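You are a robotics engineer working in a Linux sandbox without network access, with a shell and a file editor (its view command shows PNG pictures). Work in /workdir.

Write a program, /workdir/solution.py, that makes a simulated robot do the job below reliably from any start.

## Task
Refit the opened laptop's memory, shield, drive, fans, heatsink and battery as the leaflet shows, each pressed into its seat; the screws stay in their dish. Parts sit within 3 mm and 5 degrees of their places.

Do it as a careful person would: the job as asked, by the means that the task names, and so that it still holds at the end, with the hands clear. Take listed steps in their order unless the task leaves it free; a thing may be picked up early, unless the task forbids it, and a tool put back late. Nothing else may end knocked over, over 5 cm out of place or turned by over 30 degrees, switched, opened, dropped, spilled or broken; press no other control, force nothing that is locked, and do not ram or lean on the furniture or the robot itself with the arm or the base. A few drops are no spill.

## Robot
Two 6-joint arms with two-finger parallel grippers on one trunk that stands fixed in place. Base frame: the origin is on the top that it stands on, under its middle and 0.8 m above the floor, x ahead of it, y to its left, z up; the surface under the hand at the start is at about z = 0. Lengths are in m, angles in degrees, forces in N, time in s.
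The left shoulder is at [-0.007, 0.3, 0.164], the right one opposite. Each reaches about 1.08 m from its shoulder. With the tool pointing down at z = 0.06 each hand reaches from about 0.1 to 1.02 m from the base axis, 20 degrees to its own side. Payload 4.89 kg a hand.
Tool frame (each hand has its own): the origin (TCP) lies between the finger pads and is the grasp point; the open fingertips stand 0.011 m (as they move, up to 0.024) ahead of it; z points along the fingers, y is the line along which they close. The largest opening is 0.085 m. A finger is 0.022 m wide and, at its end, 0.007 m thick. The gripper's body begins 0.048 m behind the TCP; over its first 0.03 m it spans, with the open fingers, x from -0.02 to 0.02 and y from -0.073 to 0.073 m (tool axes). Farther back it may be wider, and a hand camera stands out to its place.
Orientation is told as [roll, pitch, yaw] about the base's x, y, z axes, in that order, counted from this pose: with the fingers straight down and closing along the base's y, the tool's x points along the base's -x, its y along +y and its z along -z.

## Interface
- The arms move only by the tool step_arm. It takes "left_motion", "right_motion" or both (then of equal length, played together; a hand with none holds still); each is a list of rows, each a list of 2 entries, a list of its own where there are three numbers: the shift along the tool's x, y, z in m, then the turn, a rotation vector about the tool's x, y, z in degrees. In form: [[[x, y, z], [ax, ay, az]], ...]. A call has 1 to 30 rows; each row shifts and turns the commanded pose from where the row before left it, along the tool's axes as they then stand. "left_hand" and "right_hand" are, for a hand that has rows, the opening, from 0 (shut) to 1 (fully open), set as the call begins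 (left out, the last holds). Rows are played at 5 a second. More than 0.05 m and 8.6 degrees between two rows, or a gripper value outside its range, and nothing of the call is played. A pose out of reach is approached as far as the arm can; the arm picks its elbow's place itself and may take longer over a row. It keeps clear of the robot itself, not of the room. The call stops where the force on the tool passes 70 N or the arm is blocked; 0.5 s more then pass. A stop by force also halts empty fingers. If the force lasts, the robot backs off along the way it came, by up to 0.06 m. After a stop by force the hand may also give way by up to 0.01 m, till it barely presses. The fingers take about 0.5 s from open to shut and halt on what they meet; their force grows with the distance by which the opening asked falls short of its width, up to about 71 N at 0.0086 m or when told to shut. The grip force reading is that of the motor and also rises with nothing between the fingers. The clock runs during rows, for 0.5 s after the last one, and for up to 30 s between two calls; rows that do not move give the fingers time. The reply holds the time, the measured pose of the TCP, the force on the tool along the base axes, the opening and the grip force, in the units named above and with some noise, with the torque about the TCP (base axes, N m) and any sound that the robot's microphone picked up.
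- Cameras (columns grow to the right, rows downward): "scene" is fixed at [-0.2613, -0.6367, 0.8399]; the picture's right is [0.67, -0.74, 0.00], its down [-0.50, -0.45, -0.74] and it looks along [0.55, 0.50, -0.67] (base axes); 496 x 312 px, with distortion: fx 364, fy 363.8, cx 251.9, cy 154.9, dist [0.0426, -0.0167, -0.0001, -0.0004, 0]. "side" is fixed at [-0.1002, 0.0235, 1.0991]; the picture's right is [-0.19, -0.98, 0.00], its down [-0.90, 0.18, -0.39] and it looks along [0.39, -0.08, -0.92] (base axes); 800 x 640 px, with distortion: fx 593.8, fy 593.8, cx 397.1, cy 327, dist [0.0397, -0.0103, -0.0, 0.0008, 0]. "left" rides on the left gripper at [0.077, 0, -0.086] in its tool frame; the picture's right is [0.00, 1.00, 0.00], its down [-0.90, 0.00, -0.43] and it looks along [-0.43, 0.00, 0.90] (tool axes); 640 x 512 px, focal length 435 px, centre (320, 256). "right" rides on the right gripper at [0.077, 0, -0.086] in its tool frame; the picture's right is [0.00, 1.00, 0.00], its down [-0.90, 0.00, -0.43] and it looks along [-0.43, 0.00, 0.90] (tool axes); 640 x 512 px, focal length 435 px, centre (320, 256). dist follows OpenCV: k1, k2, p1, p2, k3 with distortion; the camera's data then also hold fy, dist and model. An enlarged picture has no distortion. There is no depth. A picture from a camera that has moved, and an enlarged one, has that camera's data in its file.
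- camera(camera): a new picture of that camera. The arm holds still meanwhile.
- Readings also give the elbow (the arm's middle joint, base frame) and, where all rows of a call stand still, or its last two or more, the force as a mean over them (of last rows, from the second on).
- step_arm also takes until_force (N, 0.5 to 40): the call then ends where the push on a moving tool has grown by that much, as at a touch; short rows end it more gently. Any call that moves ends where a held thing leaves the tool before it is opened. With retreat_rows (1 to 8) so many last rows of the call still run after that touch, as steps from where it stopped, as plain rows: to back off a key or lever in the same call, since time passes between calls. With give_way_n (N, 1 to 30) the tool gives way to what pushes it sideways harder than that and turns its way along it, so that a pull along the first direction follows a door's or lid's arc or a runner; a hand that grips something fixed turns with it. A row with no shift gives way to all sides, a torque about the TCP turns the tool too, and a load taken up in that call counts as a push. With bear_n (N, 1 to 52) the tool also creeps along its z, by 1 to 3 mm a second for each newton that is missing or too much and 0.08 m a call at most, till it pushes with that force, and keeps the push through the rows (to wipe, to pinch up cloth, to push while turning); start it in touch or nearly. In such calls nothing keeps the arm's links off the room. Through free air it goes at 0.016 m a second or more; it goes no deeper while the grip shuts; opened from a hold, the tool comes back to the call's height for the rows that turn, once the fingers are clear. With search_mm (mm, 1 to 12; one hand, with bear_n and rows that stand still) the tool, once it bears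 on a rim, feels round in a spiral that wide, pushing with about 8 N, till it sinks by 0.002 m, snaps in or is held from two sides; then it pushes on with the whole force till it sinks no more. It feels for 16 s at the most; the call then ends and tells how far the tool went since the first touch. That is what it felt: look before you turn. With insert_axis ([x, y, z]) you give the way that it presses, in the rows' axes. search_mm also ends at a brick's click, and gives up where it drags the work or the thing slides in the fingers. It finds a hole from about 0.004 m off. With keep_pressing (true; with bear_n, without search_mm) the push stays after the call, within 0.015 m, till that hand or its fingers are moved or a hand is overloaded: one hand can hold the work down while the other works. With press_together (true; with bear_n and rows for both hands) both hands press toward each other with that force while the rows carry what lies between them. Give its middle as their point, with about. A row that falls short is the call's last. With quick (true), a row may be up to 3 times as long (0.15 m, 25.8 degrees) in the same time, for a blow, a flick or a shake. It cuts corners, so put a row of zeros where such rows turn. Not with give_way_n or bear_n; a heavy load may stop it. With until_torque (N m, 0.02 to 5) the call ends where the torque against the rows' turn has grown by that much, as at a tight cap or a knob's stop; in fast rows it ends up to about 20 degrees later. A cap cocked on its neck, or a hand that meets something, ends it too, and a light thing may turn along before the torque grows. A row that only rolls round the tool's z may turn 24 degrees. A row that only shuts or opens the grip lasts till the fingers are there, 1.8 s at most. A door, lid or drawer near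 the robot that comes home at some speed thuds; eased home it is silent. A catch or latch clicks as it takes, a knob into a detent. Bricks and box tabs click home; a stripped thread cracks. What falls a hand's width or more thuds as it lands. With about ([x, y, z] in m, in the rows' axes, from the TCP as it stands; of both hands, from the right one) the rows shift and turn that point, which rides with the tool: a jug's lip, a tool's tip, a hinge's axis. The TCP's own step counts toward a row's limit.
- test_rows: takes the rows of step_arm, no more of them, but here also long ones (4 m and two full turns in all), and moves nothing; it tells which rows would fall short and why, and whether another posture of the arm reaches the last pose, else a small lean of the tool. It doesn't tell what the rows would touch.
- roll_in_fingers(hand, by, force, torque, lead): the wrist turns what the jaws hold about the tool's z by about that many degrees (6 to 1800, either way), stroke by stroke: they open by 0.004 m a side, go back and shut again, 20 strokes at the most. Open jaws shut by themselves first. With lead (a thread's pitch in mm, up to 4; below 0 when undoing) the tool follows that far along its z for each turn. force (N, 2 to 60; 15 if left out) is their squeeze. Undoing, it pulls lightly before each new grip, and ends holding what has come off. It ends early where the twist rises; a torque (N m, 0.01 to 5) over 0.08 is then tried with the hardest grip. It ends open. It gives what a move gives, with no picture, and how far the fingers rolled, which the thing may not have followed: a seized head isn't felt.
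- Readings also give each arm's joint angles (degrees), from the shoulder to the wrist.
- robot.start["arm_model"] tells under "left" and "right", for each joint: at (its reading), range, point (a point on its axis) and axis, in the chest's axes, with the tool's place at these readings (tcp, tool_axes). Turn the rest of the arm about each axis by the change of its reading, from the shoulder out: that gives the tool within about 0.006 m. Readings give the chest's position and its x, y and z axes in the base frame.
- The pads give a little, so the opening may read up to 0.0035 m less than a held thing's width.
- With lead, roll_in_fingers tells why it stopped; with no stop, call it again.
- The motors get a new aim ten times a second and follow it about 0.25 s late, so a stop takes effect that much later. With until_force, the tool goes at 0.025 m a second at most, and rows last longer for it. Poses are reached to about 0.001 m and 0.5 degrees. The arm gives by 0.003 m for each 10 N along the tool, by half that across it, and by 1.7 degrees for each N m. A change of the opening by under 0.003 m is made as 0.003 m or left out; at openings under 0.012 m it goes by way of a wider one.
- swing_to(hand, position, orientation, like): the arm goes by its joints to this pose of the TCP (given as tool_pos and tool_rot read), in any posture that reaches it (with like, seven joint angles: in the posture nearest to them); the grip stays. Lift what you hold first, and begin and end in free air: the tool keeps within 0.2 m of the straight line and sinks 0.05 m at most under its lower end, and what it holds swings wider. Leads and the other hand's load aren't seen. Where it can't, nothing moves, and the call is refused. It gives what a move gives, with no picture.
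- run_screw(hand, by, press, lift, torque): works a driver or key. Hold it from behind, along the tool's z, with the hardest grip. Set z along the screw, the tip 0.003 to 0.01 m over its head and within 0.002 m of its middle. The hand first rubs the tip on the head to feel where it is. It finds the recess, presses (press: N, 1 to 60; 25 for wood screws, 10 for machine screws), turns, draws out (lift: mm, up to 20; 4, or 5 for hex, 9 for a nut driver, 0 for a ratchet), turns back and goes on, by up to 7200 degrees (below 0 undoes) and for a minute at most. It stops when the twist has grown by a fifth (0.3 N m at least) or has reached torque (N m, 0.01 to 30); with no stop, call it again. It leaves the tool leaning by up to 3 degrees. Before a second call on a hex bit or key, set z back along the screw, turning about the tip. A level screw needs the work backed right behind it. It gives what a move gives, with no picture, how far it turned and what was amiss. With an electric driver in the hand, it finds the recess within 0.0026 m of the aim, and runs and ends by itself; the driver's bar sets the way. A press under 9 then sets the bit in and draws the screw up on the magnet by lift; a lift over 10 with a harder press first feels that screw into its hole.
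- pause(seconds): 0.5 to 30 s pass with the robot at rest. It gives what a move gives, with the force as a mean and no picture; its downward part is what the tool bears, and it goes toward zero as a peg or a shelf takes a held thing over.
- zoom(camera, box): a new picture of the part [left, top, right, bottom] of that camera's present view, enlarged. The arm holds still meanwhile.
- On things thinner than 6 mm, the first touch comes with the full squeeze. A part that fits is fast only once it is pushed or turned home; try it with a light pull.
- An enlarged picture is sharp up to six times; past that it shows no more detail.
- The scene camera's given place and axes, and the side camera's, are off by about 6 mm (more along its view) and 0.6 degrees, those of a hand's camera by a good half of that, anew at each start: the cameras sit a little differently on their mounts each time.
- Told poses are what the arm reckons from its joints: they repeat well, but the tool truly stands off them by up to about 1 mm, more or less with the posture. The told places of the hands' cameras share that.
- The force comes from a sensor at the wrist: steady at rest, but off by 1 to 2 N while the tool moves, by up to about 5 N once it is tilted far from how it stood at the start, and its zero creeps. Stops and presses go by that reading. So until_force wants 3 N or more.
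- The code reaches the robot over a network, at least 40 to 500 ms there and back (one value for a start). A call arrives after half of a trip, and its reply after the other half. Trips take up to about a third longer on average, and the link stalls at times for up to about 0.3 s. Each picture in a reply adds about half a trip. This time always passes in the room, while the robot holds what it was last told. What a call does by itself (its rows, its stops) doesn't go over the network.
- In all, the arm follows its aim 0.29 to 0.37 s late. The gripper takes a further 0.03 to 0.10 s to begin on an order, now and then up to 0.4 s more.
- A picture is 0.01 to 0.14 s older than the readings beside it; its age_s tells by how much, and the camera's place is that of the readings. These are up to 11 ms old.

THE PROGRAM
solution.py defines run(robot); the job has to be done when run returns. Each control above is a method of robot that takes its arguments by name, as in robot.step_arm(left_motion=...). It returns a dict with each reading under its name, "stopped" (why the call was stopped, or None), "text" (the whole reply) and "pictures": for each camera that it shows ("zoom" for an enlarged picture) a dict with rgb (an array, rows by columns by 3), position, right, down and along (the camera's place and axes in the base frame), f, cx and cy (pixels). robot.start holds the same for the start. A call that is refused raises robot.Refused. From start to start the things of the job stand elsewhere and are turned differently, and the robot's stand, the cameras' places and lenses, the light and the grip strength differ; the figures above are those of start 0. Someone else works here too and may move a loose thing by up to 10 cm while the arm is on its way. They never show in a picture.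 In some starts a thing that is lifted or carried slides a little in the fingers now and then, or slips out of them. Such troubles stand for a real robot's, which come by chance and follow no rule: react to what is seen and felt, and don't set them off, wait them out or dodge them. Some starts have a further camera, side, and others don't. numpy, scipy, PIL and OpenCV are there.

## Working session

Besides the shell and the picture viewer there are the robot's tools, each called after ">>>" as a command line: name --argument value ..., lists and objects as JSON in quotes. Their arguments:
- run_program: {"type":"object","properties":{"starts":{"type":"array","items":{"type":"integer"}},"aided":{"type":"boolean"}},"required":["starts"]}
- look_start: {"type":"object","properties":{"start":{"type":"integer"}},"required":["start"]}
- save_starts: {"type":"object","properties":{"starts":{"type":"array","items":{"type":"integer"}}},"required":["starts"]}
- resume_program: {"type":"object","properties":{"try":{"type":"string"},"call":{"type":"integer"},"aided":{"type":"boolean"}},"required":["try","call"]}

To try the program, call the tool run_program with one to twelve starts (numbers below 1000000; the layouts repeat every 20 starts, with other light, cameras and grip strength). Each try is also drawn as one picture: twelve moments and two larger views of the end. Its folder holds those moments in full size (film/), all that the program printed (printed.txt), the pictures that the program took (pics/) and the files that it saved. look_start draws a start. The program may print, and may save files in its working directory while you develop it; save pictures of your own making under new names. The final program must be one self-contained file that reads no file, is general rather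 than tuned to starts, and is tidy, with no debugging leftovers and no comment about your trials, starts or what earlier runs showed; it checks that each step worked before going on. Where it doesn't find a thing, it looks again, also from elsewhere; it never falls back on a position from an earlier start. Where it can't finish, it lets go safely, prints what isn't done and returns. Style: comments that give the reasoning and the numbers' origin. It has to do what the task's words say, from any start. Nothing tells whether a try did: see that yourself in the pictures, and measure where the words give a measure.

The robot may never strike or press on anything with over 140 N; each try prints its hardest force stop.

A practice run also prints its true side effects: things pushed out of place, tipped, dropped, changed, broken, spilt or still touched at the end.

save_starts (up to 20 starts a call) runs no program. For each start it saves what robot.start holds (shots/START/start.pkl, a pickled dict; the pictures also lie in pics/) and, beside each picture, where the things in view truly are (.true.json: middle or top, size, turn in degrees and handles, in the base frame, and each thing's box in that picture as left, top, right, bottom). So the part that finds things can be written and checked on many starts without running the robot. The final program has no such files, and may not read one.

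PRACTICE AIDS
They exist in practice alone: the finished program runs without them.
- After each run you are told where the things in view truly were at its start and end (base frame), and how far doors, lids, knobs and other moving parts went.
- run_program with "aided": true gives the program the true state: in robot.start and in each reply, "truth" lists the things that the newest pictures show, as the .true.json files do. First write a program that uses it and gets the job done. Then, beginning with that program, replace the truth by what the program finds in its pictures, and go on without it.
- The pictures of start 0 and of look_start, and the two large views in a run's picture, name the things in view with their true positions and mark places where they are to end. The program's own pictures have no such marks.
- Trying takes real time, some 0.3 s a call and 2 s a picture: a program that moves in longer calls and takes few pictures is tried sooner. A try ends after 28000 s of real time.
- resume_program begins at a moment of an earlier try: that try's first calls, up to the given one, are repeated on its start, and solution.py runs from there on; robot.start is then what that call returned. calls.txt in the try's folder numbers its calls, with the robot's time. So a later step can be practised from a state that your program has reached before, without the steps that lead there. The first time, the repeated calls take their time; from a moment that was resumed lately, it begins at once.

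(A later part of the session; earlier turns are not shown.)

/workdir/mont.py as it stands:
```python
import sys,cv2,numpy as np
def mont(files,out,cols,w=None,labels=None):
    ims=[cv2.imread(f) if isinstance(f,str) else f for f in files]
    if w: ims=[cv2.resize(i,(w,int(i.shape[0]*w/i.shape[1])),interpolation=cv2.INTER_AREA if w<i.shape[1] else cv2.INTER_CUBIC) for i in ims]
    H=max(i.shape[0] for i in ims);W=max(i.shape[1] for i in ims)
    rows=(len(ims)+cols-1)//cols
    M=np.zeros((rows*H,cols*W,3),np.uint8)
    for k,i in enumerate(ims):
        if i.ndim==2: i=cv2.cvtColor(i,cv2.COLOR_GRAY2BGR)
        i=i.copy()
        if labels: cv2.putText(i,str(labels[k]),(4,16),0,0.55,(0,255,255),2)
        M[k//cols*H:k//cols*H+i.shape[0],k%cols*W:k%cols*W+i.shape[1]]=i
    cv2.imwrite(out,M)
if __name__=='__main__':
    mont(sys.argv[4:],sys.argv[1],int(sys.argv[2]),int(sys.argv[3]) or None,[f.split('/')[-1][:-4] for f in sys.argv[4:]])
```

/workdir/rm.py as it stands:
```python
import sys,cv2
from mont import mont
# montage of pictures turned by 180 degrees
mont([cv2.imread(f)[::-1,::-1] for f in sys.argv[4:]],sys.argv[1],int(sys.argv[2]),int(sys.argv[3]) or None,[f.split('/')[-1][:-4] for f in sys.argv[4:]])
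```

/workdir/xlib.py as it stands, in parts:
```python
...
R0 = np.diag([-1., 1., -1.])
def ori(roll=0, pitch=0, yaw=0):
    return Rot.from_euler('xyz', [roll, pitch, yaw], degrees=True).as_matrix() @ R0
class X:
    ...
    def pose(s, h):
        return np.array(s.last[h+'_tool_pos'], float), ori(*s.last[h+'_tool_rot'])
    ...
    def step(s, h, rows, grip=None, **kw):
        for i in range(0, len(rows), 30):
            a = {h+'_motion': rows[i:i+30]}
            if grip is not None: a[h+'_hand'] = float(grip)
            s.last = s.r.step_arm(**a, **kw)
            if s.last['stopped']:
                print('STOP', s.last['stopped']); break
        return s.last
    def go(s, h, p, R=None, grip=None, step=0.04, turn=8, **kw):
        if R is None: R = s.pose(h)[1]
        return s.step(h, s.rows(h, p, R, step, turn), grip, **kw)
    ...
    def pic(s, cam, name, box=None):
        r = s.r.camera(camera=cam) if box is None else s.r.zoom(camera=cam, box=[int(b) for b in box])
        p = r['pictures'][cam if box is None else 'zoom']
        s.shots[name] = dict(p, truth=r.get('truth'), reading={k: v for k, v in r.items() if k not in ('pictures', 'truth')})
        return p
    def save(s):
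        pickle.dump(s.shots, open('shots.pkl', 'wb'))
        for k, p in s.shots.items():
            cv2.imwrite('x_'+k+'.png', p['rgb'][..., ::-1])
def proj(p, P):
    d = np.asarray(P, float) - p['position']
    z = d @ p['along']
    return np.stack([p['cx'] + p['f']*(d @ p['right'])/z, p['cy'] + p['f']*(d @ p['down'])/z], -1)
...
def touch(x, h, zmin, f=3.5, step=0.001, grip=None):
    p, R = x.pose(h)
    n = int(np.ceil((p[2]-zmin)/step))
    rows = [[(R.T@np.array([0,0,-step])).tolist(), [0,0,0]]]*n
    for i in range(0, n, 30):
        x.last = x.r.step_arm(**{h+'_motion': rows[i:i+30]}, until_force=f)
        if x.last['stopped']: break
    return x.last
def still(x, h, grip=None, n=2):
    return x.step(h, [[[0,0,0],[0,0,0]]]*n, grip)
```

```bash
cd /workdir; sed 's/stop stopped in row/row/; s/(right hand): the force.*got//' runs/006_start12/printed.txt | grep -v '^left\|^chest'| cut -c1-170
```

```text
tilt 0 w 1.00 t 10.7 right [0.1898, -0.1299, 0.0104] [0.0, 0.1, -0.1] F [0.0, 0.5, 0.6] T [-0.06, -0.01, 0.01] w 0.0851 0.3 row 23  []
time_s: 10.7
right_tool_pos: [0.1898, -0.1299, 0.0104]
right_tool_rot: [0.0, 0.1, -0.1]
right_contact_force: [0.0, 0.5, 0.6]
right_torque: [-0.06, -0.01, 0.01]
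right_grip_width: 0.0851
right_grasp_force: 0.3
right_joint angles: [40.9, -1.8, 0.0, 150.8, 149.0, 90.0, 41.0]
right_elbow: [0.045, -0.4229, 0.5889]
right joints allow a turn about the tool's z of: [130.0, -210.0]
stopped in row 23 
    pause t 11.9 right [0.1897, -0.1299, 0.0104] [0.0, 0.1, -0.1] F [0.1, 0.5, 0.4] T [-0.07, 0.0, 0.0] w 0.0851 0.1 stop None []
tilt 0 w 0.94 t 20.8 right [0.1907, -0.1297, 0.0126] [0.0, 0.0, -0.1] F [-0.2, 0.7, 1.2] T [-0.06, -0.02, -0.02] w 0.08 0.2 row 22  []
    pause t 22.0 right [0.1907, -0.1297, 0.0127] [0.1, 0.0, -0.1] F [0.0, 0.5, 0.9] T [-0.05, 0.01, -0.02] w 0.08 0.5 stop None []
tilt 0 w 0.80 t 30.2 right [0.1906, -0.1294, 0.0165] [-0.2, 0.0, -0.1] F [-0.6, 0.0, 0.5] T [-0.02, -0.08, 0.01] w 0.068 0.0 row 19  []
    pause t 31.4 right [0.1906, -0.1294, 0.0165] [-0.2, -0.1, -0.1] F [-0.4, 0.1, 0.7] T [-0.03, -0.04, 0.02] w 0.0685 0.0 stop None []
tilt 0 w 0.60 t 38.6 right [0.1907, -0.1302, 0.0203] [-0.1, 0.1, 0.4] F [-0.2, 0.1, 0.7] T [0.0, 0.0, 0.0] w 0.0512 0.1 row 14  []
    pause t 39.8 right [0.1907, -0.1302, 0.0203] [-0.1, 0.1, 0.4] F [-0.2, 0.1, 0.5] T [-0.01, -0.01, 0.01] w 0.0512 0.1 stop None []
tilt 0 w 0.50 t 46.4 right [0.19, -0.1298, 0.022] [-0.1, 0.1, -0.1] F [0.2, 0.2, 0.6] T [-0.02, 0.02, 0.02] w 0.0424 0.2 row 12  []
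    pause t 47.6 right [0.19, -0.1298, 0.0221] [-0.1, 0.1, 0.0] F [0.0, 0.0, 0.1] T [-0.01, 0.01, 0.01] w 0.0424 0.0 stop None []
tilt 0 w 0.25 t 54.6 right [0.1905, -0.1297, 0.0239] [0.0, 0.0, -0.1] F [-0.2, 0.3, 0.3] T [-0.02, -0.03, 0.01] w 0.0211 0.1 row 11  []
    pause t 55.8 right [0.1904, -0.1297, 0.0239] [0.0, 0.0, 0.0] F [-0.4, 0.3, 0.1] T [-0.03, -0.05, 0.02] w 0.0211 0.0 stop None []
tilt 0 w 0.00 t 62.9 right [0.1904, -0.129, 0.0237] [0.0, 0.0, -0.1] F [-0.3, -0.1, 0.5] T [0.02, -0.04, 0.0] w 0.0 45.9 row 11  []
    pause t 64.1 right [0.1904, -0.129, 0.0237] [0.0, 0.0, 0.0] F [-0.6, -0.3, 0.0] T [0.04, -0.08, 0.0] w 0.0 45.7 stop None []
tilt 15 w 1.00 t 72.4 right [0.1905, -0.1297, 0.0131] [0.1, 15.1, 0.0] F [-0.7, 0.6, -0.4] T [-0.09, -0.08, 0.05] w 0.0851 0.4 row 20  []
    pause t 73.6 right [0.1904, -0.1298, 0.0131] [0.1, 15.1, 0.0] F [-0.8, 0.6, -0.6] T [-0.1, -0.07, 0.05] w 0.0851 0.1 stop None []
tilt 15 w 0.80 t 81.1 right [0.1908, -0.1296, 0.019] [0.0, 15.1, 0.0] F [-1.2, 0.3, -0.5] T [-0.05, -0.11, 0.04] w 0.0685 0.2 row 15  []
    pause t 82.3 right [0.1908, -0.1296, 0.019] [0.0, 15.1, 0.0] F [-1.0, 0.1, -0.6] T [-0.03, -0.09, 0.04] w 0.0685 0.1 stop None []
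tilt 15 w 0.00 t 88.4 right [0.1901, -0.1298, 0.0255] [0.0, 14.9, 0.0] F [-0.8, 0.4, -0.5] T [-0.04, -0.09, 0.03] w 0.0 48.3 row 9  []
    pause t 89.6 right [0.1901, -0.1298, 0.0255] [0.0, 14.9, 0.0] F [-0.8, 0.2, -0.2] T [-0.04, -0.08, 0.03] w 0.0 47.8 stop None []
tilt 30 w 1.00 t 97.8 right [0.19, -0.1293, 0.0149] [0.0, 29.9, 0.0] F [-1.5, 0.8, -1.0] T [-0.12, -0.11, 0.1] w 0.0851 0.4 row 20  []
    pause t 99.0 right [0.1899, -0.1293, 0.0149] [0.0, 29.9, 0.0] F [-1.4, 0.9, -1.2] T [-0.12, -0.08, 0.1] w 0.0851 0.2 stop None []
tilt 30 w 0.80 t 106.3 right [0.1901, -0.1293, 0.0198] [0.3, 30.1, 0.1] F [-1.5, 0.7, -1.3] T [-0.09, -0.08, 0.09] w 0.0685 0.2 row 14  []
    pause t 107.5 right [0.19, -0.1293, 0.0198] [0.3, 30.1, 0.1] F [-1.5, 0.5, -1.5] T [-0.07, -0.06, 0.08] w 0.0685 0.1 stop None []
tilt 30 w 0.00 t 113.4 right [0.1905, -0.1305, 0.0261] [0.0, 30.0, 0.0] F [-1.0, 1.1, -1.5] T [-0.13, 0.0, 0.12] w 0.0 50.1 row 8  []
    pause t 114.6 right [0.1905, -0.1305, 0.0261] [0.0, 30.0, 0.0] F [-1.4, 0.8, -1.6] T [-0.09, -0.05, 0.09] w 0.0 49.9 stop None []
memC t 123.2 right [0.2745, 0.0764, 0.0335] [0.0, -0.1, -0.1] F [-0.3, 0.7, 0.1] T [-0.09, -0.06, 0.0] w 0.0 49.9 row 15  []
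memL t 130.3 right [0.2751, 0.1179, 0.0336] [0.2, -0.1, -0.1] F [-0.1, 0.3, 0.7] T [-0.03, -0.03, 0.0] w 0.0 49.8 row 16  []
memR t 137.4 right [0.2749, 0.034, 0.0334] [-0.3, 0.0, -0.1] F [-0.4, 0.3, 0.6] T [-0.03, -0.04, 0.0] w 0.0 49.4 row 15  []
memSock t 143.7 right [0.2585, 0.076, 0.0368] [-0.2, -0.1, -0.1] F [-0.5, 0.3, 0.0] T [-0.06, -0.05, -0.01] w 0.0 49.6 row 12  []
memFar t 150.7 right [0.3014, 0.0767, 0.0341] [-0.2, -0.1, -0.1] F [-0.2, 0.2, 0.3] T [-0.02, -0.02, 0.0] w 0.0 49.5 row 15  []
ssdC t 157.7 right [0.2394, 0.0421, 0.0335] [0.0, 0.2, -0.1] F [-0.1, 0.1, 0.0] T [-0.02, -0.03, 0.0] w 0.0 49.4 row 15  []
ssdL t 164.1 right [0.2392, 0.092, 0.0375] [-0.2, -0.3, 0.4] F [-0.3, 0.1, 0.9] T [-0.03, -0.04, 0.0] w 0.0 49.2 row 12  []
ssdR t 171.2 right [0.239, -0.0022, 0.0336] [0.0, 0.1, -0.1] F [-0.5, 0.5, 0.3] T [-0.06, -0.06, 0.01] w 0.0 51.1 row 15  []
rimNear t 176.1 right [0.2155, 0.0503, 0.0447] [-0.1, -0.1, -0.1] F [-0.2, 0.4, 0.2] T [-0.06, -0.02, 0.0] w 0.0 49.8 row 5  []
fanL t 184.1 right [0.3201, 0.1807, 0.0313] [0.1, -0.1, -0.1] F [-0.2, 0.5, 0.6] T [-0.08, -0.03, 0.0] w 0.0 49.5 row 17  []
fanLin t 191.1 right [0.3194, 0.1299, 0.0336] [0.1, -0.1, -0.1] F [-0.1, 0.4, 0.3] T [-0.04, -0.02, 0.01] w 0.0 49.4 row 15  []
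fanLout t 199.0 right [0.3208, 0.2151, 0.0314] [0.1, -0.1, 0.3] F [-0.2, 0.5, 0.5] T [-0.06, -0.03, 0.01] w 0.0 49.6 row 19  []
rimL t 205.1 right [0.3204, 0.2351, 0.0375] [0.1, -0.2, 0.3] F [0.1, 0.9, 0.0] T [-0.04, -0.02, -0.01] w 0.0 49.8 row 12  []
fanR t 213.6 right [0.3206, -0.0757, 0.0318] [-0.4, 0.0, -0.2] F [0.0, 0.5, 0.8] T [-0.06, 0.03, 0.01] w 0.0 50.2 row 17  []
fanRin t 220.9 right [0.3207, -0.0276, 0.0335] [0.1, 0.3, -0.2] F [-0.6, 0.2, 0.5] T [-0.05, -0.07, 0.02] w 0.0 49.7 row 16  []
cpu t 227.8 right [0.3207, 0.0838, 0.0347] [0.3, 0.3, 0.3] F [-0.2, 0.2, 0.3] T [-0.05, -0.04, 0.01] w 0.0 49.5 row 14  []
gpu t 234.8 right [0.2942, 0.0051, 0.0347] [-0.1, -0.2, 0.3] F [0.0, 0.5, 0.0] T [-0.05, -0.01, 0.01] w 0.0 49.7 row 14  []
bat t 242.7 right [0.4298, 0.0495, 0.0316] [0.2, 0.1, -0.2] F [0.0, 0.4, 0.1] T [-0.04, 0.01, 0.0] w 0.0 49.5 row 18  []
batR t 250.4 right [0.43, -0.0494, 0.0313] [-0.2, 0.2, -0.2] F [-0.3, 0.4, 0.2] T [-0.04, -0.01, 0.01] w 0.0 49.8 row 17  []
batNear t 258.2 right [0.3843, 0.0591, 0.0313] [0.4, 0.0, -0.1] F [0.3, 0.8, 0.3] T [-0.08, 0.02, -0.01] w 0.0 49.4 row 18  []
batNearR t 265.8 right [0.3838, -0.0094, 0.0315] [-0.1, 0.1, 0.4] F [0.0, 0.3, 0.3] T [-0.03, 0.02, 0.01] w 0.0 49.2 row 18  []
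rimFar t 271.8 right [0.4718, 0.0496, 0.04] [-0.1, 0.1, -0.1] F [-0.3, 0.1, 0.6] T [-0.01, -0.02, 0.02] w 0.0 49.8 row 9  []
```

```bash
cd /workdir; cat >> xlib.py <<'E'
def fk(model, q, chest=np.array([0,0,0.164])):
    R = np.eye(3); t = np.zeros(3); pts = []
    for a0, a, pt, ax in zip(model['at'], q, model['point'], model['axis']):
        pt = np.array(pt); ax = np.array(ax, float)
        pts.append(R@pt+t+chest)
        if not ax.any(): continue
        Ri = Rot.from_rotvec(ax/np.linalg.norm(ax)*np.radians(a-a0)).as_matrix()
        t = t + R@(pt - Ri@pt); R = R@Ri
    return R@np.array(model['tcp'])+t+chest, R@np.array(model['tool_axes']).T, np.array(pts)
def rpy(R):
    return Rot.from_matrix(R@R0).as_euler('xyz', degrees=True)
def tip(w):
    return 0.0243 - (0.055-np.sqrt(0.055**2-(w/2-0.006)**2))
def swing(x, h, q):
    p, R, _ = fk(x.r.start['arm_model'][h], q)
    x.last = x.r.swing_to(hand=h, position=p.tolist(), orientation=rpy(R).tolist(), like=list(q))
    print('swing', h, x.last[h+'_joint angles'], x.last[h+'_tool_pos'], x.last['stopped'])
def park(x, h):
    for j1 in (-50, -100, -150):
        swing(x, h, [j1, 0, 0, 105, 105, 90, 0])
def tr(x, *names):
    for t in x.last.get('truth') or []:
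        if any(n in t['name'] for n in names): print('   truth', t['name'], t.get('centre'), t.get('yaw'), t.get('tilt'), t.get('foot_top_z'))
def note(x):
    known = ('time_s','left','right','chest','head')
    return [l for l in x.last['text'].split('\n') if not l.startswith(known)]
def show(s, h, tag=''):
    l = s.last
    print(tag, 't', l['time_s'], l[h+'_tool_pos'], l[h+'_tool_rot'], 'F', l[h+'_contact_force'], 'T', l[h+'_torque'], 'w', l[h+'_grip_width'], l[h+'_grasp_force'], [n[:60] if n.startswith('stopped in') else n for n in note(s)])
X.show = show
def vmove(x, h, dz, n=1, **kw):
    p, R = x.pose(h)
    return x.step(h, [[(R.T@np.array([0,0,dz/n])).tolist(), [0,0,0]]]*n, **kw)
def look(x, h, name, box=None, names=()):
    p = x.pic(h, name, box)
    for t in x.shots[name]['truth'] or []:
        if any(n == t['name'] for n in names): print('   truth', t['name'], t.get('centre'), t.get('yaw'), t.get('tilt'), t.get('foot_top_z'))
E
cat > e5.py <<'E'
def run(robot):
    x = X(robot); h = 'left'
    R = ori(0,-35,0)
    x.go(h, [0.36, -0.05, 0.3], R)
    park(x, 'right')
    x.pic('scene', 'parked'); x.pic('side', 'parked2')
    x.go(h, [0.40, -0.16, 0.15], R); x.show(h)
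    x.pic(h, 'leafclose')
    x.go(h, [0.3, 0, 0.2], ori())
    N = ['memory module']
    x.go(h, [0.235,0.12,0.06], ori(), 0.92)
    x.go(h, [0.235,0.12,0.0153+tip(0.066)], ori(), step=0.01); x.show(h,'down')
    look(x, h, 'pre', names=N)
    still(x, h, 0.0645/0.085, 4); x.show(h,'grip')
    vmove(x, h, 0.04, 4); x.show(h, 'up')
    look(x, h, 'held', names=N)
    x.go(h, [0.25,-0.1,0.08], ori()); x.show(h)
    x.go(h, [0.2255,-0.2687,0.06], ori()); x.show(h)
    x.go(h, [0.2255,-0.2687,0.034], ori(), step=0.01); x.show(h)
    look(x, h, 'hover', names=N)
    touch(x, h, 0.02, step=0.0005); x.show(h, 'touch')
    look(x, h, 'touch', names=N)
    for f in (5,10,20):
        x.last = robot.step_arm(left_motion=[[[0,0,0],[0,0,0]]]*8, bear_n=f); x.show(h, 'bear %d'%f)
        look(x, h, 'bear%d'%f, names=N)
    still(x, h, 0.9, 4); x.show(h, 'open')
    vmove(x, h, 0.03, 3)
    look(x, h, 'after', names=N)
    x.save()
E
cat xlib.py e5.py > solution.py
```

```text
(no output)
```

>>> run_program --starts '[4]' --aided true

```text
start 4: the program ran to its end; ended at 40 s after 30 calls; force stops 0; side effects: none; picture: runs/007_start4/film.png
truly, at the start (base frame, m): memory module middle [0.235, 0.12, 0.016], turned -90.0 degrees; memory shield middle [0.17, 0.12, 0.013], turned -90.0 degrees; teal ssd middle [0.203, 0.025, 0.016], turned 0.0 degrees; brown cooling fan middle [0.191, 0.317, 0.018], turned -90.0 degrees; black cooling fan middle [0.195, 0.227, 0.018], turned -90.0 degrees; heatsink middle [0.342, 0.181, 0.016], turned -90.0 degrees; laptop battery middle [0.474, -0.43, 0.005], turned -90.0 degrees; keyboard ribbon cable middle [0.338, -0.314, 0.009], turned to -0.0 degrees (shut 0.0, open 50.0); sensor ribbon cable middle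 [0.327, -0.35, 0.01], turned to -0.0 degrees (shut 0.0, open 50.0); backlight ribbon cable middle [0.326, -0.339, 0.01], turned to -0.0 degrees (shut 0.0, open 50.0); usb board ribbon cable middle [0.331, -0.38, 0.009], turned to -0.0 degrees (shut 0.0, open 50.0); red antenna lead middle [0.362, -0.503, 0.045], turned to 150.0 degrees (shut 0.0, open 150.0); touchpad ribbon cable middle [0.338, -0.276, 0.009], turned to -0.0 degrees (shut 0.0, open 50.0); keyboard connector latch middle [0.314, -0.314, 0.012], turned to -0.0 degrees (shut 0.0, open 90.0); laptop lid middle [0.299, -0.3, 0.003], turned to -0.0 degrees (shut 0.0, open 135.0); opened laptop middle [0.298, -0.3, 0.012], turned -90.0 degrees
truly, at the end (base frame, m): memory module middle [0.235, 0.12, 0.016], turned -90.0 degrees; memory shield middle [0.17, 0.12, 0.013], turned -90.0 degrees; teal ssd middle [0.203, 0.025, 0.016], turned 0.0 degrees; brown cooling fan middle [0.191, 0.317, 0.018], turned -90.0 degrees; black cooling fan middle [0.195, 0.227, 0.018], turned -90.0 degrees; heatsink middle [0.342, 0.181, 0.016], turned -90.0 degrees; laptop battery middle [0.474, -0.43, 0.005], turned -90.0 degrees; opened laptop middle [0.298, -0.3, 0.012], turned -90.0 degrees; laptop lid middle [0.299, -0.3, 0.003], turned to -0.0 degrees (shut 0.0, open 135.0); blue precision screwdriver middle [0.152, -0.287, 0.011], turned 1.0 degrees; touchpad connector latch middle [0.314, -0.276, 0.012], turned to -0.0 degrees (shut 0.0, open 90.0); keyboard connector latch middle [0.315, -0.314, 0.012], turned to -0.0 degrees (shut 0.0, open 90.0); audio board connector latch middle [0.314, -0.218, 0.012], turned to -0.0 degrees (shut 0.0, open 90.0); audio board ribbon cable middle [0.325, -0.217, 0.01], turned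 to 0.0 degrees (shut 0.0, open 50.0); touchpad ribbon cable middle [0.338, -0.276, 0.009], turned to 0.0 degrees (shut 0.0, open 50.0); backlight connector latch middle [0.315, -0.339, 0.012], turned to -0.0 degrees (shut 0.0, open 90.0)
truly, parts that move: keyboard ribbon cable turns from 0 (shut) to 50 (open) degrees: -0 at the start, -0 to -0 on the way, 0 at the end; sensor ribbon cable turns from 0 (shut) to 50 (open) degrees: -0 at the start, -0 to -0 on the way, -0 at the end; backlight ribbon cable turns from 0 (shut) to 50 (open) degrees: -0 at the start, -0 to -0 on the way, -0 at the end; usb board ribbon cable turns from 0 (shut) to 50 (open) degrees: -0 at the start, -0 to -0 on the way, -0 at the end; red antenna lead turns from 0 (shut) to 150 (open) degrees: 150 at the start, 150 to 150 on the way, 150 at the end; touchpad ribbon cable turns from 0 (shut) to 50 (open) degrees: -0 at the start, -0 to -0 on the way, 0 at the end; keyboard connector latch turns from 0 (shut) to 90 (open) degrees: -0 at the start, -0 to -0 on the way, -0 at the end; laptop lid turns from 0 (shut) to 135 (open) degrees: -0 at the start, -0 to -0 on the way, -0 at the end
0.08, 0.02, 0.01] w 0.0783 0.0 ['hardest press of base, trunk or arm so far: 46 N', 'stops so far: 2']
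   truth memory module [0.235, 0.12, 0.016] -90.0 0 [0.015, 0.018]
grip t 17.1 [0.2345, 0.1201, 0.0336] [0.0, 0.2, 0.2] F [0.5, -1.0, 1.7] T [0.07, 0.08, 0.01] w 0.0645 0.6 ['hardest press of base, trunk or arm so far: 46 N', 'stops so far: 2']
up t 18.6 [0.2346, 0.1201, 0.0727] [-0.1, 0.2, 0.2] F [0.6, -0.9, -0.9] T [0.11, 0.09, -0.01] w 0.0645 0.1 ['hardest press of base, trunk or arm so far: 46 N', 'stops so far: 2']
   truth memory module [0.235, 0.12, 0.016] -90.0 0 [0.015, 0.018]
 t 20.8 [0.2494, -0.1008, 0.0786] [0.7, 0.1, -0.3] F [0.5, 0.0, 0.0] T [-0.01, 0.09, 0.0] w 0.0645 0.0 ['hardest press of base, trunk or arm so far: 46 N', 'stops so far: 2']
 t 22.6 [0.2254, -0.2683, 0.0616] [0.0, -0.4, 0.3] F [0.5, -0.6, -0.7] T [0.06, 0.07, 0.0] w 0.0645 0.0 ['hardest press of base, trunk or arm so far: 46 N', 'stops so far: 2']
 t 23.9 [0.2255, -0.2689, 0.0338] [-0.2, 0.1, -0.2] F [0.2, -0.6, -0.2] T [0.07, 0.03, 0.01] w 0.0645 0.0 ['hardest press of base, trunk or arm so far: 46 N', 'stops so far: 2']
   truth memory module [0.235, 0.12, 0.016] -90.0 0 [0.015, 0.018]
touch t 28.2 [0.2254, -0.269, 0.0278] [-0.1, 0.1, -0.2] F [0.3, 0.0, 1.0] T [0.01, 0.02, 0.01] w 0.0645 0.5 ['hardest press of base, trunk or arm so far: 46 N', 'stops so far: 2', 'stopped in row 17 (left hand): the force on the tool changed']
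   truth memory module [0.235, 0.12, 0.016] -90.0 0 [0.015, 0.018]
bear 5 t 30.8 [0.2254, -0.2691, 0.0277] [0.0, 0.0, -0.2] F [-0.2, 0.7, 4.6] T [0.16, 0.01, 0.04] w 0.0645 1.6 ['hardest press of base, trunk or arm so far: 46 N', 'stops so far: 2']
   truth memory module [0.235, 0.12, 0.016] -90.0 0 [0.015, 0.018]
bear 10 t 33.3 [0.2254, -0.2693, 0.0276] [0.0, 0.0, -0.2] F [-1.4, 2.1, 9.5] T [0.18, -0.05, 0.03] w 0.0649 2.3 ['hardest press of base, trunk or arm so far: 46 N', 'stops so far: 2']
   truth memory module [0.235, 0.12, 0.016] -90.0 0 [0.015, 0.018]
bear 20 t 35.9 [0.2254, -0.2694, 0.0274] [0.0, 0.0, -0.2] F [-2.4, 1.7, 19.3] T [0.37, -0.06, 0.02] w 0.0655 6.7 ['hardest press of base, trunk or arm so far: 46 N', 'stops so far: 2']
   truth memory module [0.235, 0.12, 0.016] -90.0 0 [0.015, 0.018]
open t 38.7 [0.2253, -0.2693, 0.0277] [0.0, 0.0, -0.2] F [0.1, -0.7, 0.3] T [0.09, 0.02, 0.01] w 0.0764 0.0 ['hardest press of base, trunk or arm so far: 46 N', 'stops so far: 2']
   truth memory module [0.235, 0.12, 0.016] -90.0 0 [0.015, 0.018]
```

```bash
cd /workdir; head -9 runs/007_start4/printed.txt; cat runs/007_start4/calls.txt | head -14; python3 mont.py v/a.png 2 0 runs/007_start4/x_{parked,parked2,leafclose,pre}.png
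```

```text
swing right [-16.2, -13.9, 0.0, 116.4, 102.7, 90.0, -7.9] [0.4634, -0.3974, 0.2495] stopped (right hand): the arm was blocked; the commanded pose is now the measured one
swing right [-16.2, -13.9, 0.0, 116.5, 102.6, 90.1, -7.8] [0.463, -0.3981, 0.2494] stopped (right hand): the arm was blocked (hand on something outside); the commanded pose is now the measured one
swing right [-150.1, 0.1, 0.0, 104.8, 104.8, 89.9, 0.1] [-0.2883, -0.7755, 0.2458] None
 t 10.0 [0.3998, -0.1601, 0.1498] [0.1, -34.8, -0.1] F [-0.4, 0.2, -0.6] T [-0.11, -0.1, -0.01] w 0.0853 0.0 ['hardest press of base, trunk or arm so far: 46 N', 'stops so far: 2']
down t 15.1 [0.2346, 0.1201, 0.0329] [0.5, 0.2, 0.2] F [0.1, -0.6, -0.3] T [0.08, 0.02, 0.01] w 0.0783 0.0 ['hardest press of base, trunk or arm so far: 46 N', 'stops so far: 2']
   truth memory module [0.235, 0.12, 0.016] -90.0 0 [0.015, 0.018]
grip t 17.1 [0.2345, 0.1201, 0.0336] [0.0, 0.2, 0.2] F [0.5, -1.0, 1.7] T [0.07, 0.08, 0.01] w 0.0645 0.6 ['hardest press of base, trunk or arm so far: 46 N', 'stops so far: 2']
up t 18.6 [0.2346, 0.1201, 0.0727] [-0.1, 0.2, 0.2] F [0.6, -0.9, -0.9] T [0.11, 0.09, -0.01] w 0.0645 0.1 ['hardest press of base, trunk or arm so far: 46 N', 'stops so far: 2']
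   truth memory module [0.235, 0.12, 0.016] -90.0 0 [0.015, 0.018]
1 1.9 s step_arm
2 3.1 s swing_to
3 4.1 s swing_to
4 7.8 s swing_to
5 8.0 s camera
6 8.2 s camera
7 10.0 s step_arm
8 10.1 s camera
9 12.0 s step_arm
10 13.7 s step_arm
11 15.1 s step_arm
12 15.2 s camera
13 17.1 s step_arm
14 18.6 s step_arm
```

View /workdir/v/a.png

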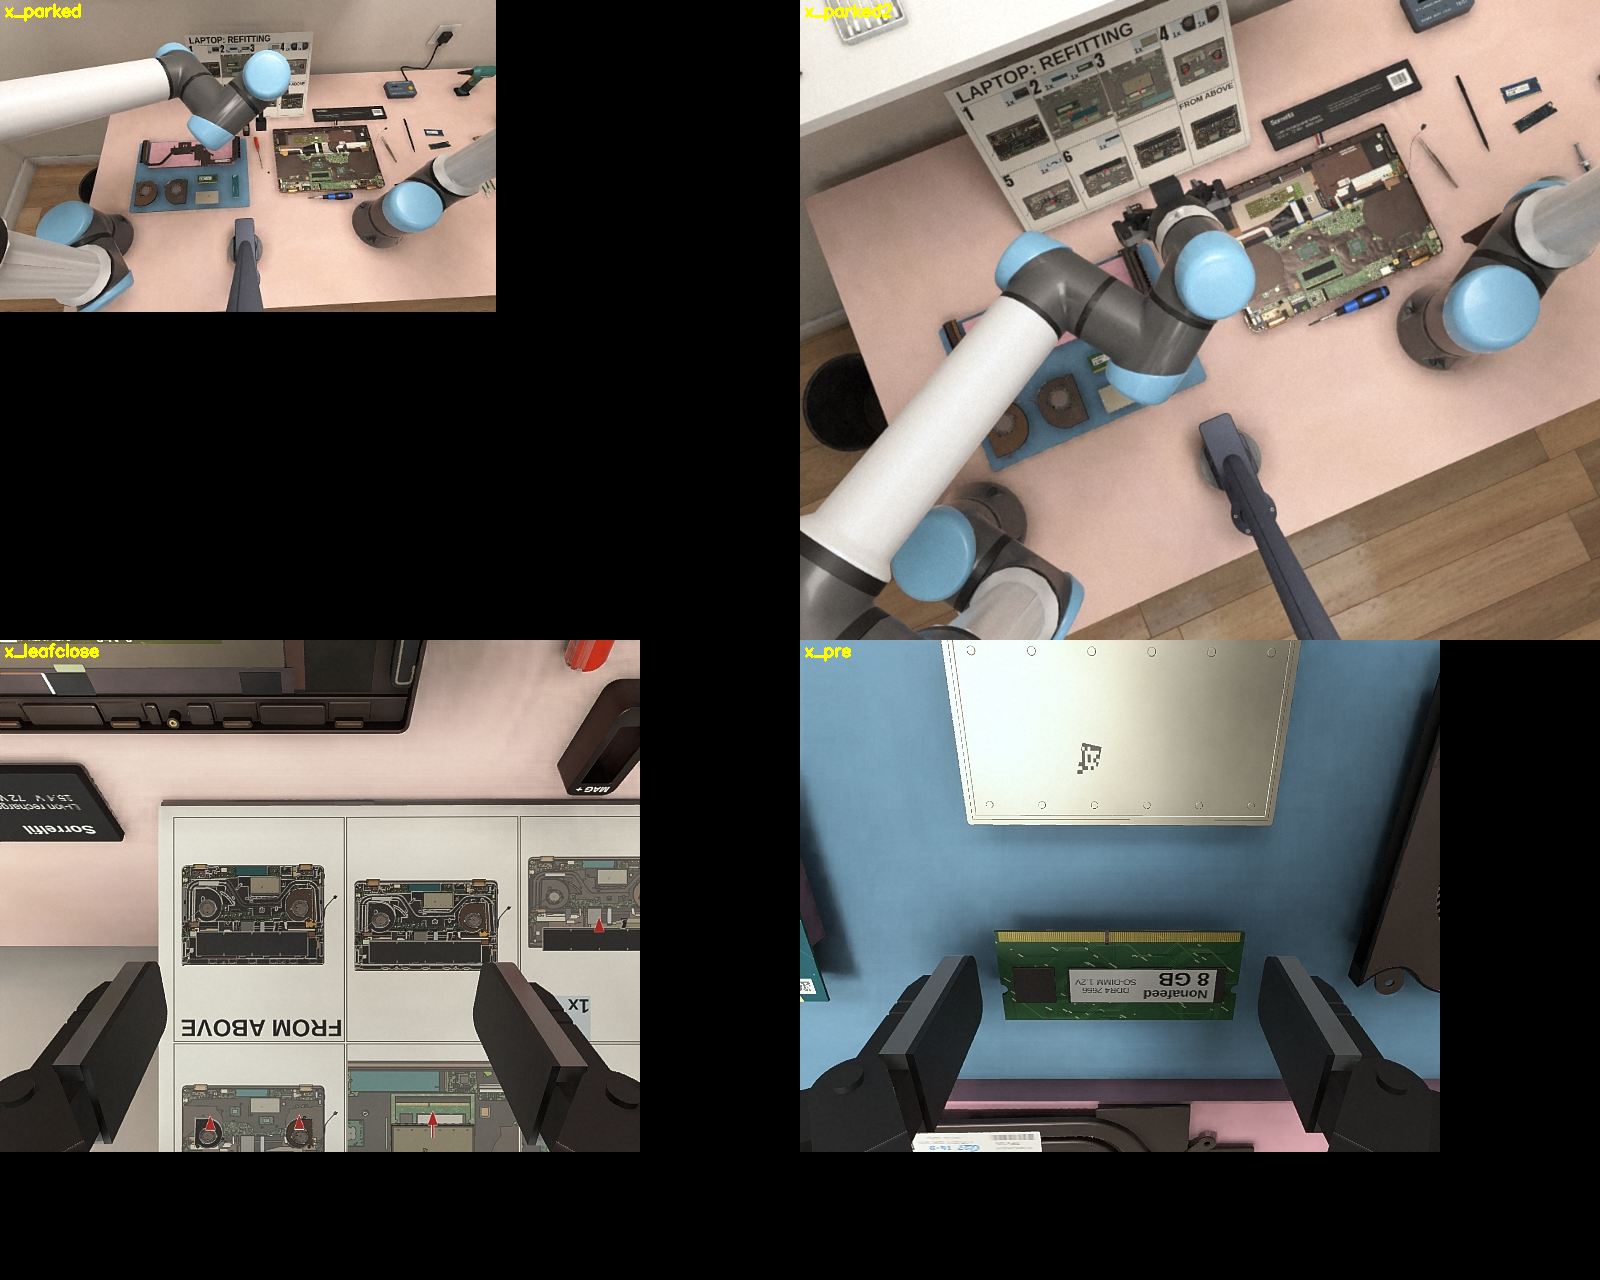

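```bash
cd /workdir; python3 - <<'E'
from olib import *
def ray(p,u,v):
    K=np.array([[p['f'],0,p['cx']],[0,p.get('fy',p['f']),p['cy']],[0,0,1]])
    n=cv2.undistortPoints(np.array([[[u,v]]],float),K,np.array(p.get('dist',[0]*5),float))[0,0]
    d=p['along']+n[0]*p['right']+n[1]*p['down']; return d/np.linalg.norm(d)
obs=[(0,626,28,(0,0)),(6,570,167,(0,0)),(2,196,597,(0,0.6))]
A=0;b=0
for s,u,v,sh in obs:
    p=pickle.load(open(f'shots/{s}/start.pkl','rb'))['pictures']['side']
    d=ray(p,u,v); o=p['position']-np.array([*sh,0]); M=np.eye(3)-np.outer(d,d); A=A+M;b=b+M@o
P=np.linalg.solve(A,b);print(P)
for s,u,v,sh in obs:
    p=pickle.load(open(f'shots/{s}/start.pkl','rb'))['pictures']['side']
    print(proj(p,P+np.array([*sh,0])))
E
python3 mont.py v/a.png 4 400 shots/{0,1,2,3,4,5,6,7,8,9,10,11,12,13,14,15,16,17,18,19}/pics/000_scene.png
```

```text
[ 0.5002 -0.4025  0.5208]
[622.0788  35.3187]
[570.2588 165.9674]
[198.1405 595.0451]
```

View /workdir/v/a.png

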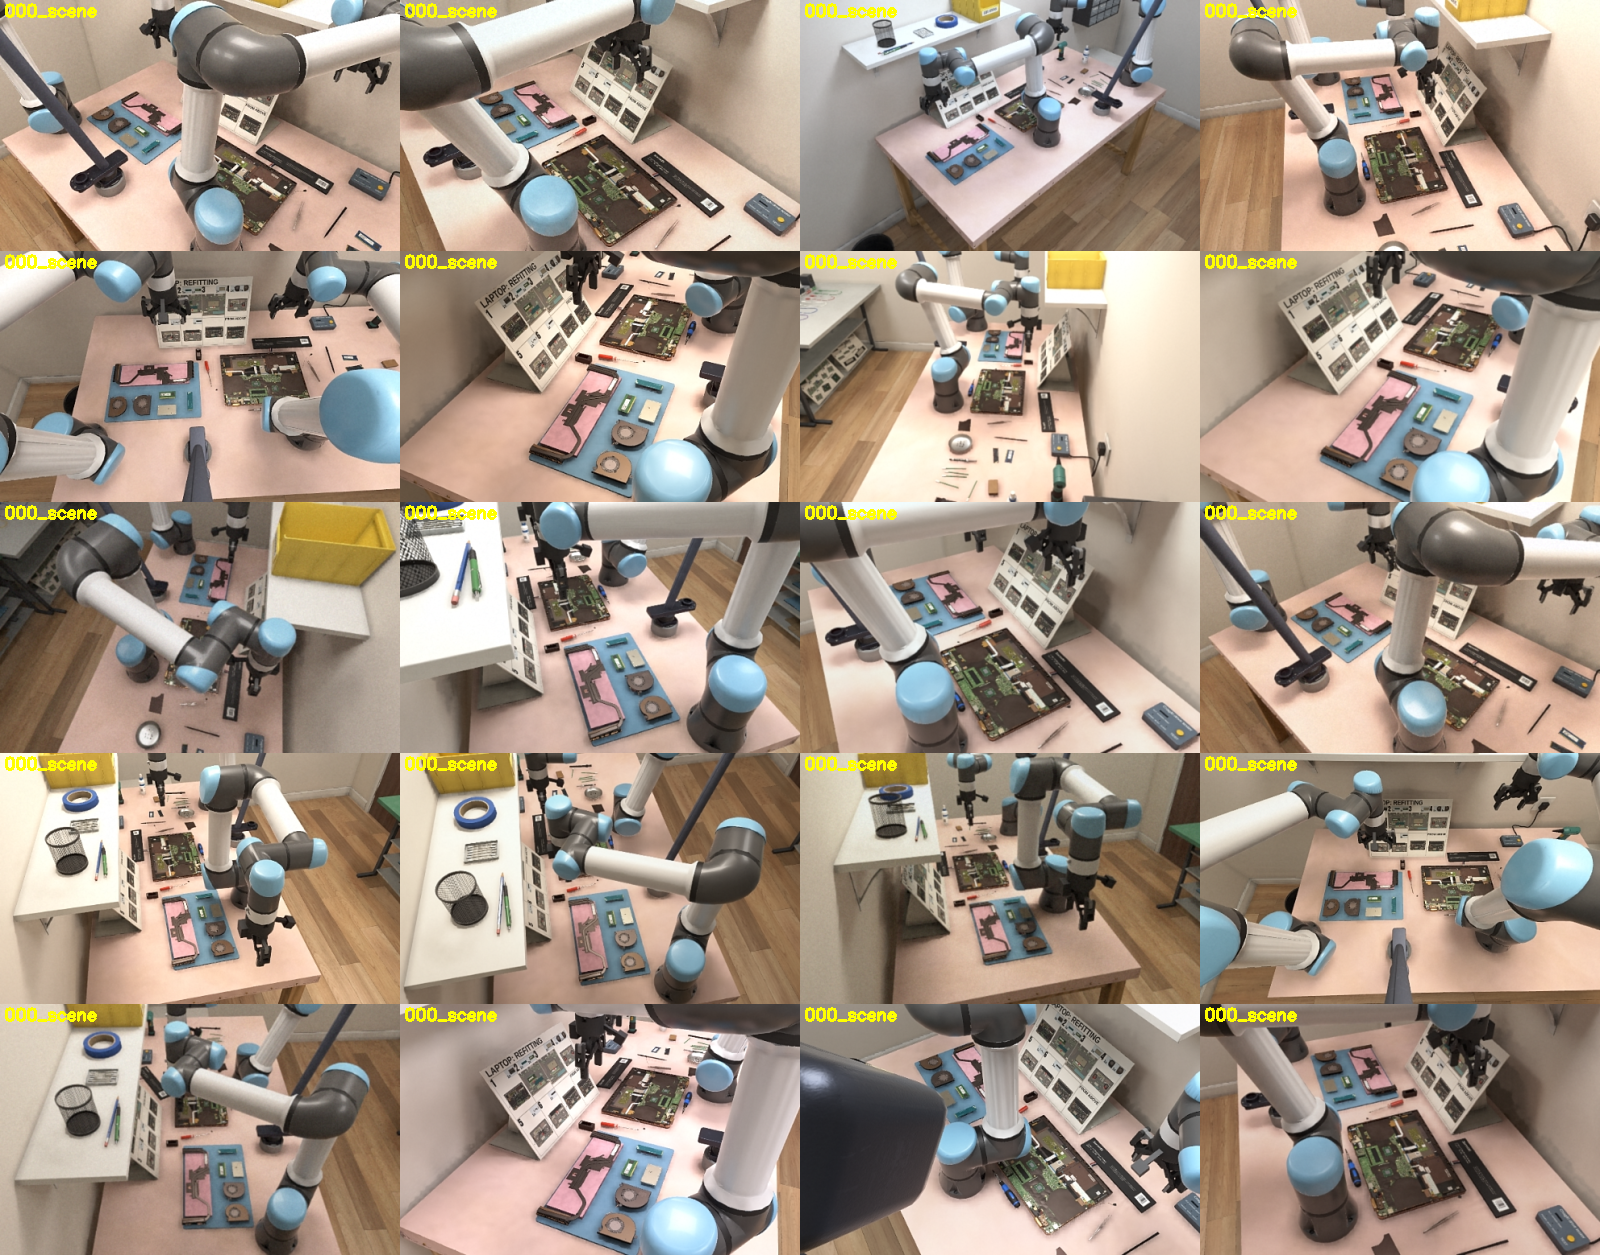

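```bash
cd /workdir; cat >> xlib.py <<'E'
def retreat(x):
    for h,s in (('left',1),('right',-1)):
        p,R = x.pose(h)
        if p[0] > 0.36:
            d = p[0]-0.34
            x.go(h, p+np.array([-d, s*0.4*d, 0]), R)
def park(x, h):
    s = -1
    swing(x, h, [-60, -15, 0, 125, 110, 90, 0])
    swing(x, h, [-150, -5, 0, 120, 115, 90, 0])
E
cat > e5.py <<'E'
def run(robot):
    x = X(robot); h = 'left'
    retreat(x)
    R = ori(0,-35,0)
    park(x, 'right')
    x.go(h, [0.33, -0.05, 0.25], R)
    x.go(h, [0.40, -0.16, 0.15], R); x.show(h)
    x.pic(h, 'leafabove', [172,205,346,344])
    x.go(h, [0.3, 0, 0.2], ori())
    N = ['memory module']
    x.go(h, [0.235,0.12,0.06], ori(), 0.92)
    x.go(h, [0.235,0.12,0.036], ori(), step=0.01)
    x.go(h, [0.235,0.12,0.014+tip(0.066)], ori(), step=0.01); x.show(h,'down')
    still(x, h, 0.0645/0.085, 4); x.show(h,'grip')
    vmove(x, h, 0.04, 4); x.show(h, 'up')
    look(x, h, 'held', names=N)
    x.go(h, [0.25,-0.1,0.08], ori()); x.show(h)
    x.go(h, [0.2255,-0.2687,0.06], ori()); x.show(h)
    x.go(h, [0.2255,-0.2687,0.034], ori(), step=0.01); x.show(h)
    look(x, h, 'hover', names=N)
    touch(x, h, 0.02, step=0.0005); x.show(h, 'touch')
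    look(x, h, 'touch', names=N)
    for f in (5,10,20):
        x.last = robot.step_arm(left_motion=[[[0,0,0],[0,0,0]]]*8, bear_n=f); x.show(h, 'bear %d'%f)
        look(x, h, 'bear%d'%f, names=N)
    still(x, h, 0.9, 4); x.show(h, 'open')
    vmove(x, h, 0.03, 3)
    look(x, h, 'after', names=N)
    x.save()
E
cat xlib.py e5.py > solution.py
```

```text
(no output)
```

>>> run_program --starts '[4]' --aided true

```text
start 4: the program ran to its end; ended at 42 s after 29 calls; force stops 0; side effects: none; picture: runs/008_start4/film.png
truly, at the start (base frame, m): memory module middle [0.235, 0.12, 0.016], turned -90.0 degrees; memory shield middle [0.17, 0.12, 0.013], turned -90.0 degrees; teal ssd middle [0.203, 0.025, 0.016], turned 0.0 degrees; brown cooling fan middle [0.191, 0.317, 0.018], turned -90.0 degrees; black cooling fan middle [0.195, 0.227, 0.018], turned -90.0 degrees; heatsink middle [0.342, 0.181, 0.016], turned -90.0 degrees; laptop battery middle [0.474, -0.43, 0.005], turned -90.0 degrees; keyboard ribbon cable middle [0.338, -0.314, 0.009], turned to -0.0 degrees (shut 0.0, open 50.0); sensor ribbon cable middle [0.327, -0.35, 0.01], turned to -0.0 degrees (shut 0.0, open 50.0); backlight ribbon cable middle [0.326, -0.339, 0.01], turned to -0.0 degrees (shut 0.0, open 50.0); usb board ribbon cable middle [0.331, -0.38, 0.009], turned to -0.0 degrees (shut 0.0, open 50.0); red antenna lead middle [0.362, -0.503, 0.045], turned to 150.0 degrees (shut 0.0, open 150.0); touchpad ribbon cable middle [0.338, -0.276, 0.009], turned to -0.0 degrees (shut 0.0, open 50.0); keyboard connector latch middle [0.314, -0.314, 0.012], turned to -0.0 degrees (shut 0.0, open 90.0); laptop lid middle [0.299, -0.3, 0.003], turned to -0.0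 degrees (shut 0.0, open 135.0); opened laptop middle [0.298, -0.3, 0.012], turned -90.0 degrees
truly, at the end (base frame, m): memory module middle [0.235, 0.121, 0.016], turned -90.0 degrees; memory shield middle [0.17, 0.12, 0.013], turned -90.0 degrees; teal ssd middle [0.203, 0.025, 0.016], turned 0.0 degrees; brown cooling fan middle [0.191, 0.317, 0.018], turned -90.0 degrees; black cooling fan middle [0.195, 0.227, 0.018], turned -90.0 degrees; heatsink middle [0.342, 0.181, 0.016], turned -90.0 degrees; laptop battery middle [0.474, -0.43, 0.005], turned -90.0 degrees; opened laptop middle [0.298, -0.3, 0.012], turned -90.0 degrees; laptop lid middle [0.299, -0.3, 0.003], turned to -0.0 degrees (shut 0.0, open 135.0); blue precision screwdriver middle [0.152, -0.287, 0.011], turned 1.0 degrees; touchpad connector latch middle [0.314, -0.276, 0.012], turned to -0.0 degrees (shut 0.0, open 90.0); keyboard connector latch middle [0.315, -0.314, 0.012], turned to -0.0 degrees (shut 0.0, open 90.0); audio board connector latch middle [0.314, -0.218, 0.012], turned to -0.0 degrees (shut 0.0, open 90.0); audio board ribbon cable middle [0.325, -0.217, 0.01], turned to -0.0 degrees (shut 0.0, open 50.0); touchpad ribbon cable middle [0.338, -0.276, 0.009], turned to -0.0 degrees (shut 0.0, open 50.0); backlight connector latch middle [0.315, -0.339, 0.012], turned to -0.0 degrees (shut 0.0, open 90.0)
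truly, parts that move: keyboard ribbon cable turns from 0 (shut) to 50 (open) degrees: -0 at the start, -0 to -0 on the way, 0 at the end; sensor ribbon cable turns from 0 (shut) to 50 (open) degrees: -0 at the start, -0 to -0 on the way, -0 at the end; backlight ribbon cable turns from 0 (shut) to 50 (open) degrees: -0 at the start, -0 to -0 on the way, -0 at the end; usb board ribbon cable turns from 0 (shut) to 50 (open) degrees: -0 at the start, -0 to -0 on the way, -0 at the end; red antenna lead turns from 0 (shut) to 150 (open) degrees: 150 at the start, 150 to 150 on the way, 150 at the end; touchpad ribbon cable turns from 0 (shut) to 50 (open) degrees: -0 at the start, -0 to -0 on the way, -0 at the end; keyboard connector latch turns from 0 (shut) to 90 (open) degrees: -0 at the start, -0 to -0 on the way, -0 at the end; laptop lid turns from 0 (shut) to 135 (open) degrees: -0 at the start, -0 to -0 on the way, -0 at the end
swing right [-60.1, -14.9, 0.0, 124.9, 109.8, 90.0, -0.1] [0.3548, -0.6638, 0.1987] None
swing right [-150.1, -4.9, 0.0, 119.8, 114.7, 89.9, -0.2] [-0.2357, -0.745, 0.1801] None
 t 10.6 [0.4, -0.1609, 0.1495] [0.3, -35.0, -0.1] F [-1.0, -0.3, -1.4] T [-0.05, -0.23, 0.03] w 0.0853 0.0 []
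down t 16.6 [0.2351, 0.1193, 0.0313] [0.1, 0.0, -0.1] F [0.7, 0.0, -0.1] T [-0.02, 0.1, 0.01] w 0.0783 0.1 []
grip t 18.3 [0.2351, 0.1193, 0.0314] [0.1, 0.0, 0.4] F [0.0, -1.0, 0.5] T [0.14, 0.02, 0.02] w 0.0645 0.2 []
up t 19.9 [0.235, 0.1197, 0.0714] [0.1, 0.0, 0.4] F [0.6, -0.5, -1.3] T [0.07, 0.09, -0.02] w 0.0645 0.1 []
   truth memory module [0.235, 0.121, 0.016] -90.0 0 [0.015, 0.018]
 t 22.0 [0.2488, -0.1005, 0.0797] [0.3, -0.1, -0.1] F [0.2, -0.2, -0.4] T [0.01, 0.03, 0.0] w 0.0645 0.1 []
 t 23.8 [0.225, -0.2684, 0.061] [0.0, 0.0, -0.1] F [0.5, -0.2, -0.6] T [0.02, 0.08, 0.0] w 0.0645 0.1 []
 t 25.1 [0.226, -0.269, 0.0342] [-0.2, 0.0, -0.1] F [0.5, 0.1, 0.3] T [-0.02, 0.08, -0.01] w 0.0645 0.1 []
   truth memory module [0.235, 0.121, 0.016] -90.0 0 [0.015, 0.018]
touch t 29.6 [0.2259, -0.269, 0.028] [-0.1, 0.0, -0.1] F [0.6, -0.3, 0.3] T [0.07, 0.07, 0.0] w 0.0645 0.8 ['stopped in row 18 (left hand): the force on the tool changed']
   truth memory module [0.235, 0.121, 0.016] -90.0 0 [0.015, 0.018]
bear 5 t 32.1 [0.2259, -0.2692, 0.0278] [0.0, 0.0, -0.1] F [0.0, 0.3, 6.6] T [0.3, 0.12, -0.02] w 0.0649 2.2 []
   truth memory module [0.235, 0.121, 0.016] -90.0 0 [0.015, 0.018]
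bear 10 t 34.7 [0.2259, -0.2693, 0.0277] [0.0, 0.0, -0.1] F [-1.0, 2.2, 9.0] T [0.16, -0.02, 0.0] w 0.0649 3.1 []
   truth memory module [0.235, 0.121, 0.016] -90.0 0 [0.015, 0.018]
bear 20 t 37.3 [0.2259, -0.2698, 0.028] [0.0, 0.0, -0.1] F [-2.4, 4.6, 19.6] T [0.46, -0.09, 0.02] w 0.0632 7.5 []
   truth memory module [0.235, 0.121, 0.016] -90.0 0 [0.015, 0.018]
open t 40.1 [0.2258, -0.2698, 0.0283] [0.0, 0.0, -0.1] F [-0.2, -0.1, -0.5] T [0.0, -0.04, 0.02] w 0.0769 0.0 []
   truth memory module [0.235, 0.121, 0.016] -90.0 0 [0.015, 0.018]
```

```bash
cd /workdir; cat > e5.py <<'E'
def run(robot):
    x = X(robot); h = 'left'
    N = ['memory module']
    look(x, h, 'pre', names=N)
    for w in (0.061, 0.0575):
        still(x, h, w/0.085, 4); x.show(h,'grip')
        look(x, h, 'g%d'%(w*1000), names=N)
    vmove(x, h, 0.04, 4); x.show(h, 'up')
    look(x, h, 'held', names=N)
    x.go(h, [0.25,-0.1,0.08], ori()); x.show(h)
    x.go(h, [0.2255,-0.2687,0.06], ori()); x.show(h)
    x.go(h, [0.2255,-0.2687,0.034], ori(), step=0.01); x.show(h)
    look(x, h, 'hover', names=N)
    touch(x, h, 0.02, step=0.0005); x.show(h, 'touch')
    look(x, h, 'touch', names=N)
    for f in (5,10,20):
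        x.last = robot.step_arm(left_motion=[[[0,0,0],[0,0,0]]]*8, bear_n=f); x.show(h, 'bear %d'%f)
        look(x, h, 'bear%d'%f, names=N)
    still(x, h, 0.9, 4); x.show(h, 'open')
    vmove(x, h, 0.03, 3)
    look(x, h, 'after', names=N)
    x.save()
E
cat xlib.py e5.py > solution.py; cat runs/008_start4/calls.txt | sed -n 6,14p; python3 rm.py v/a.png 1 1280 runs/008_start4/x_leafabove.png
```

```text
6 10.6 s step_arm
7 10.7 s zoom
8 12.6 s step_arm
9 14.3 s step_arm
10 15.7 s step_arm
11 16.6 s step_arm
12 18.3 s step_arm
13 19.9 s step_arm
14 20.0 s camera
```

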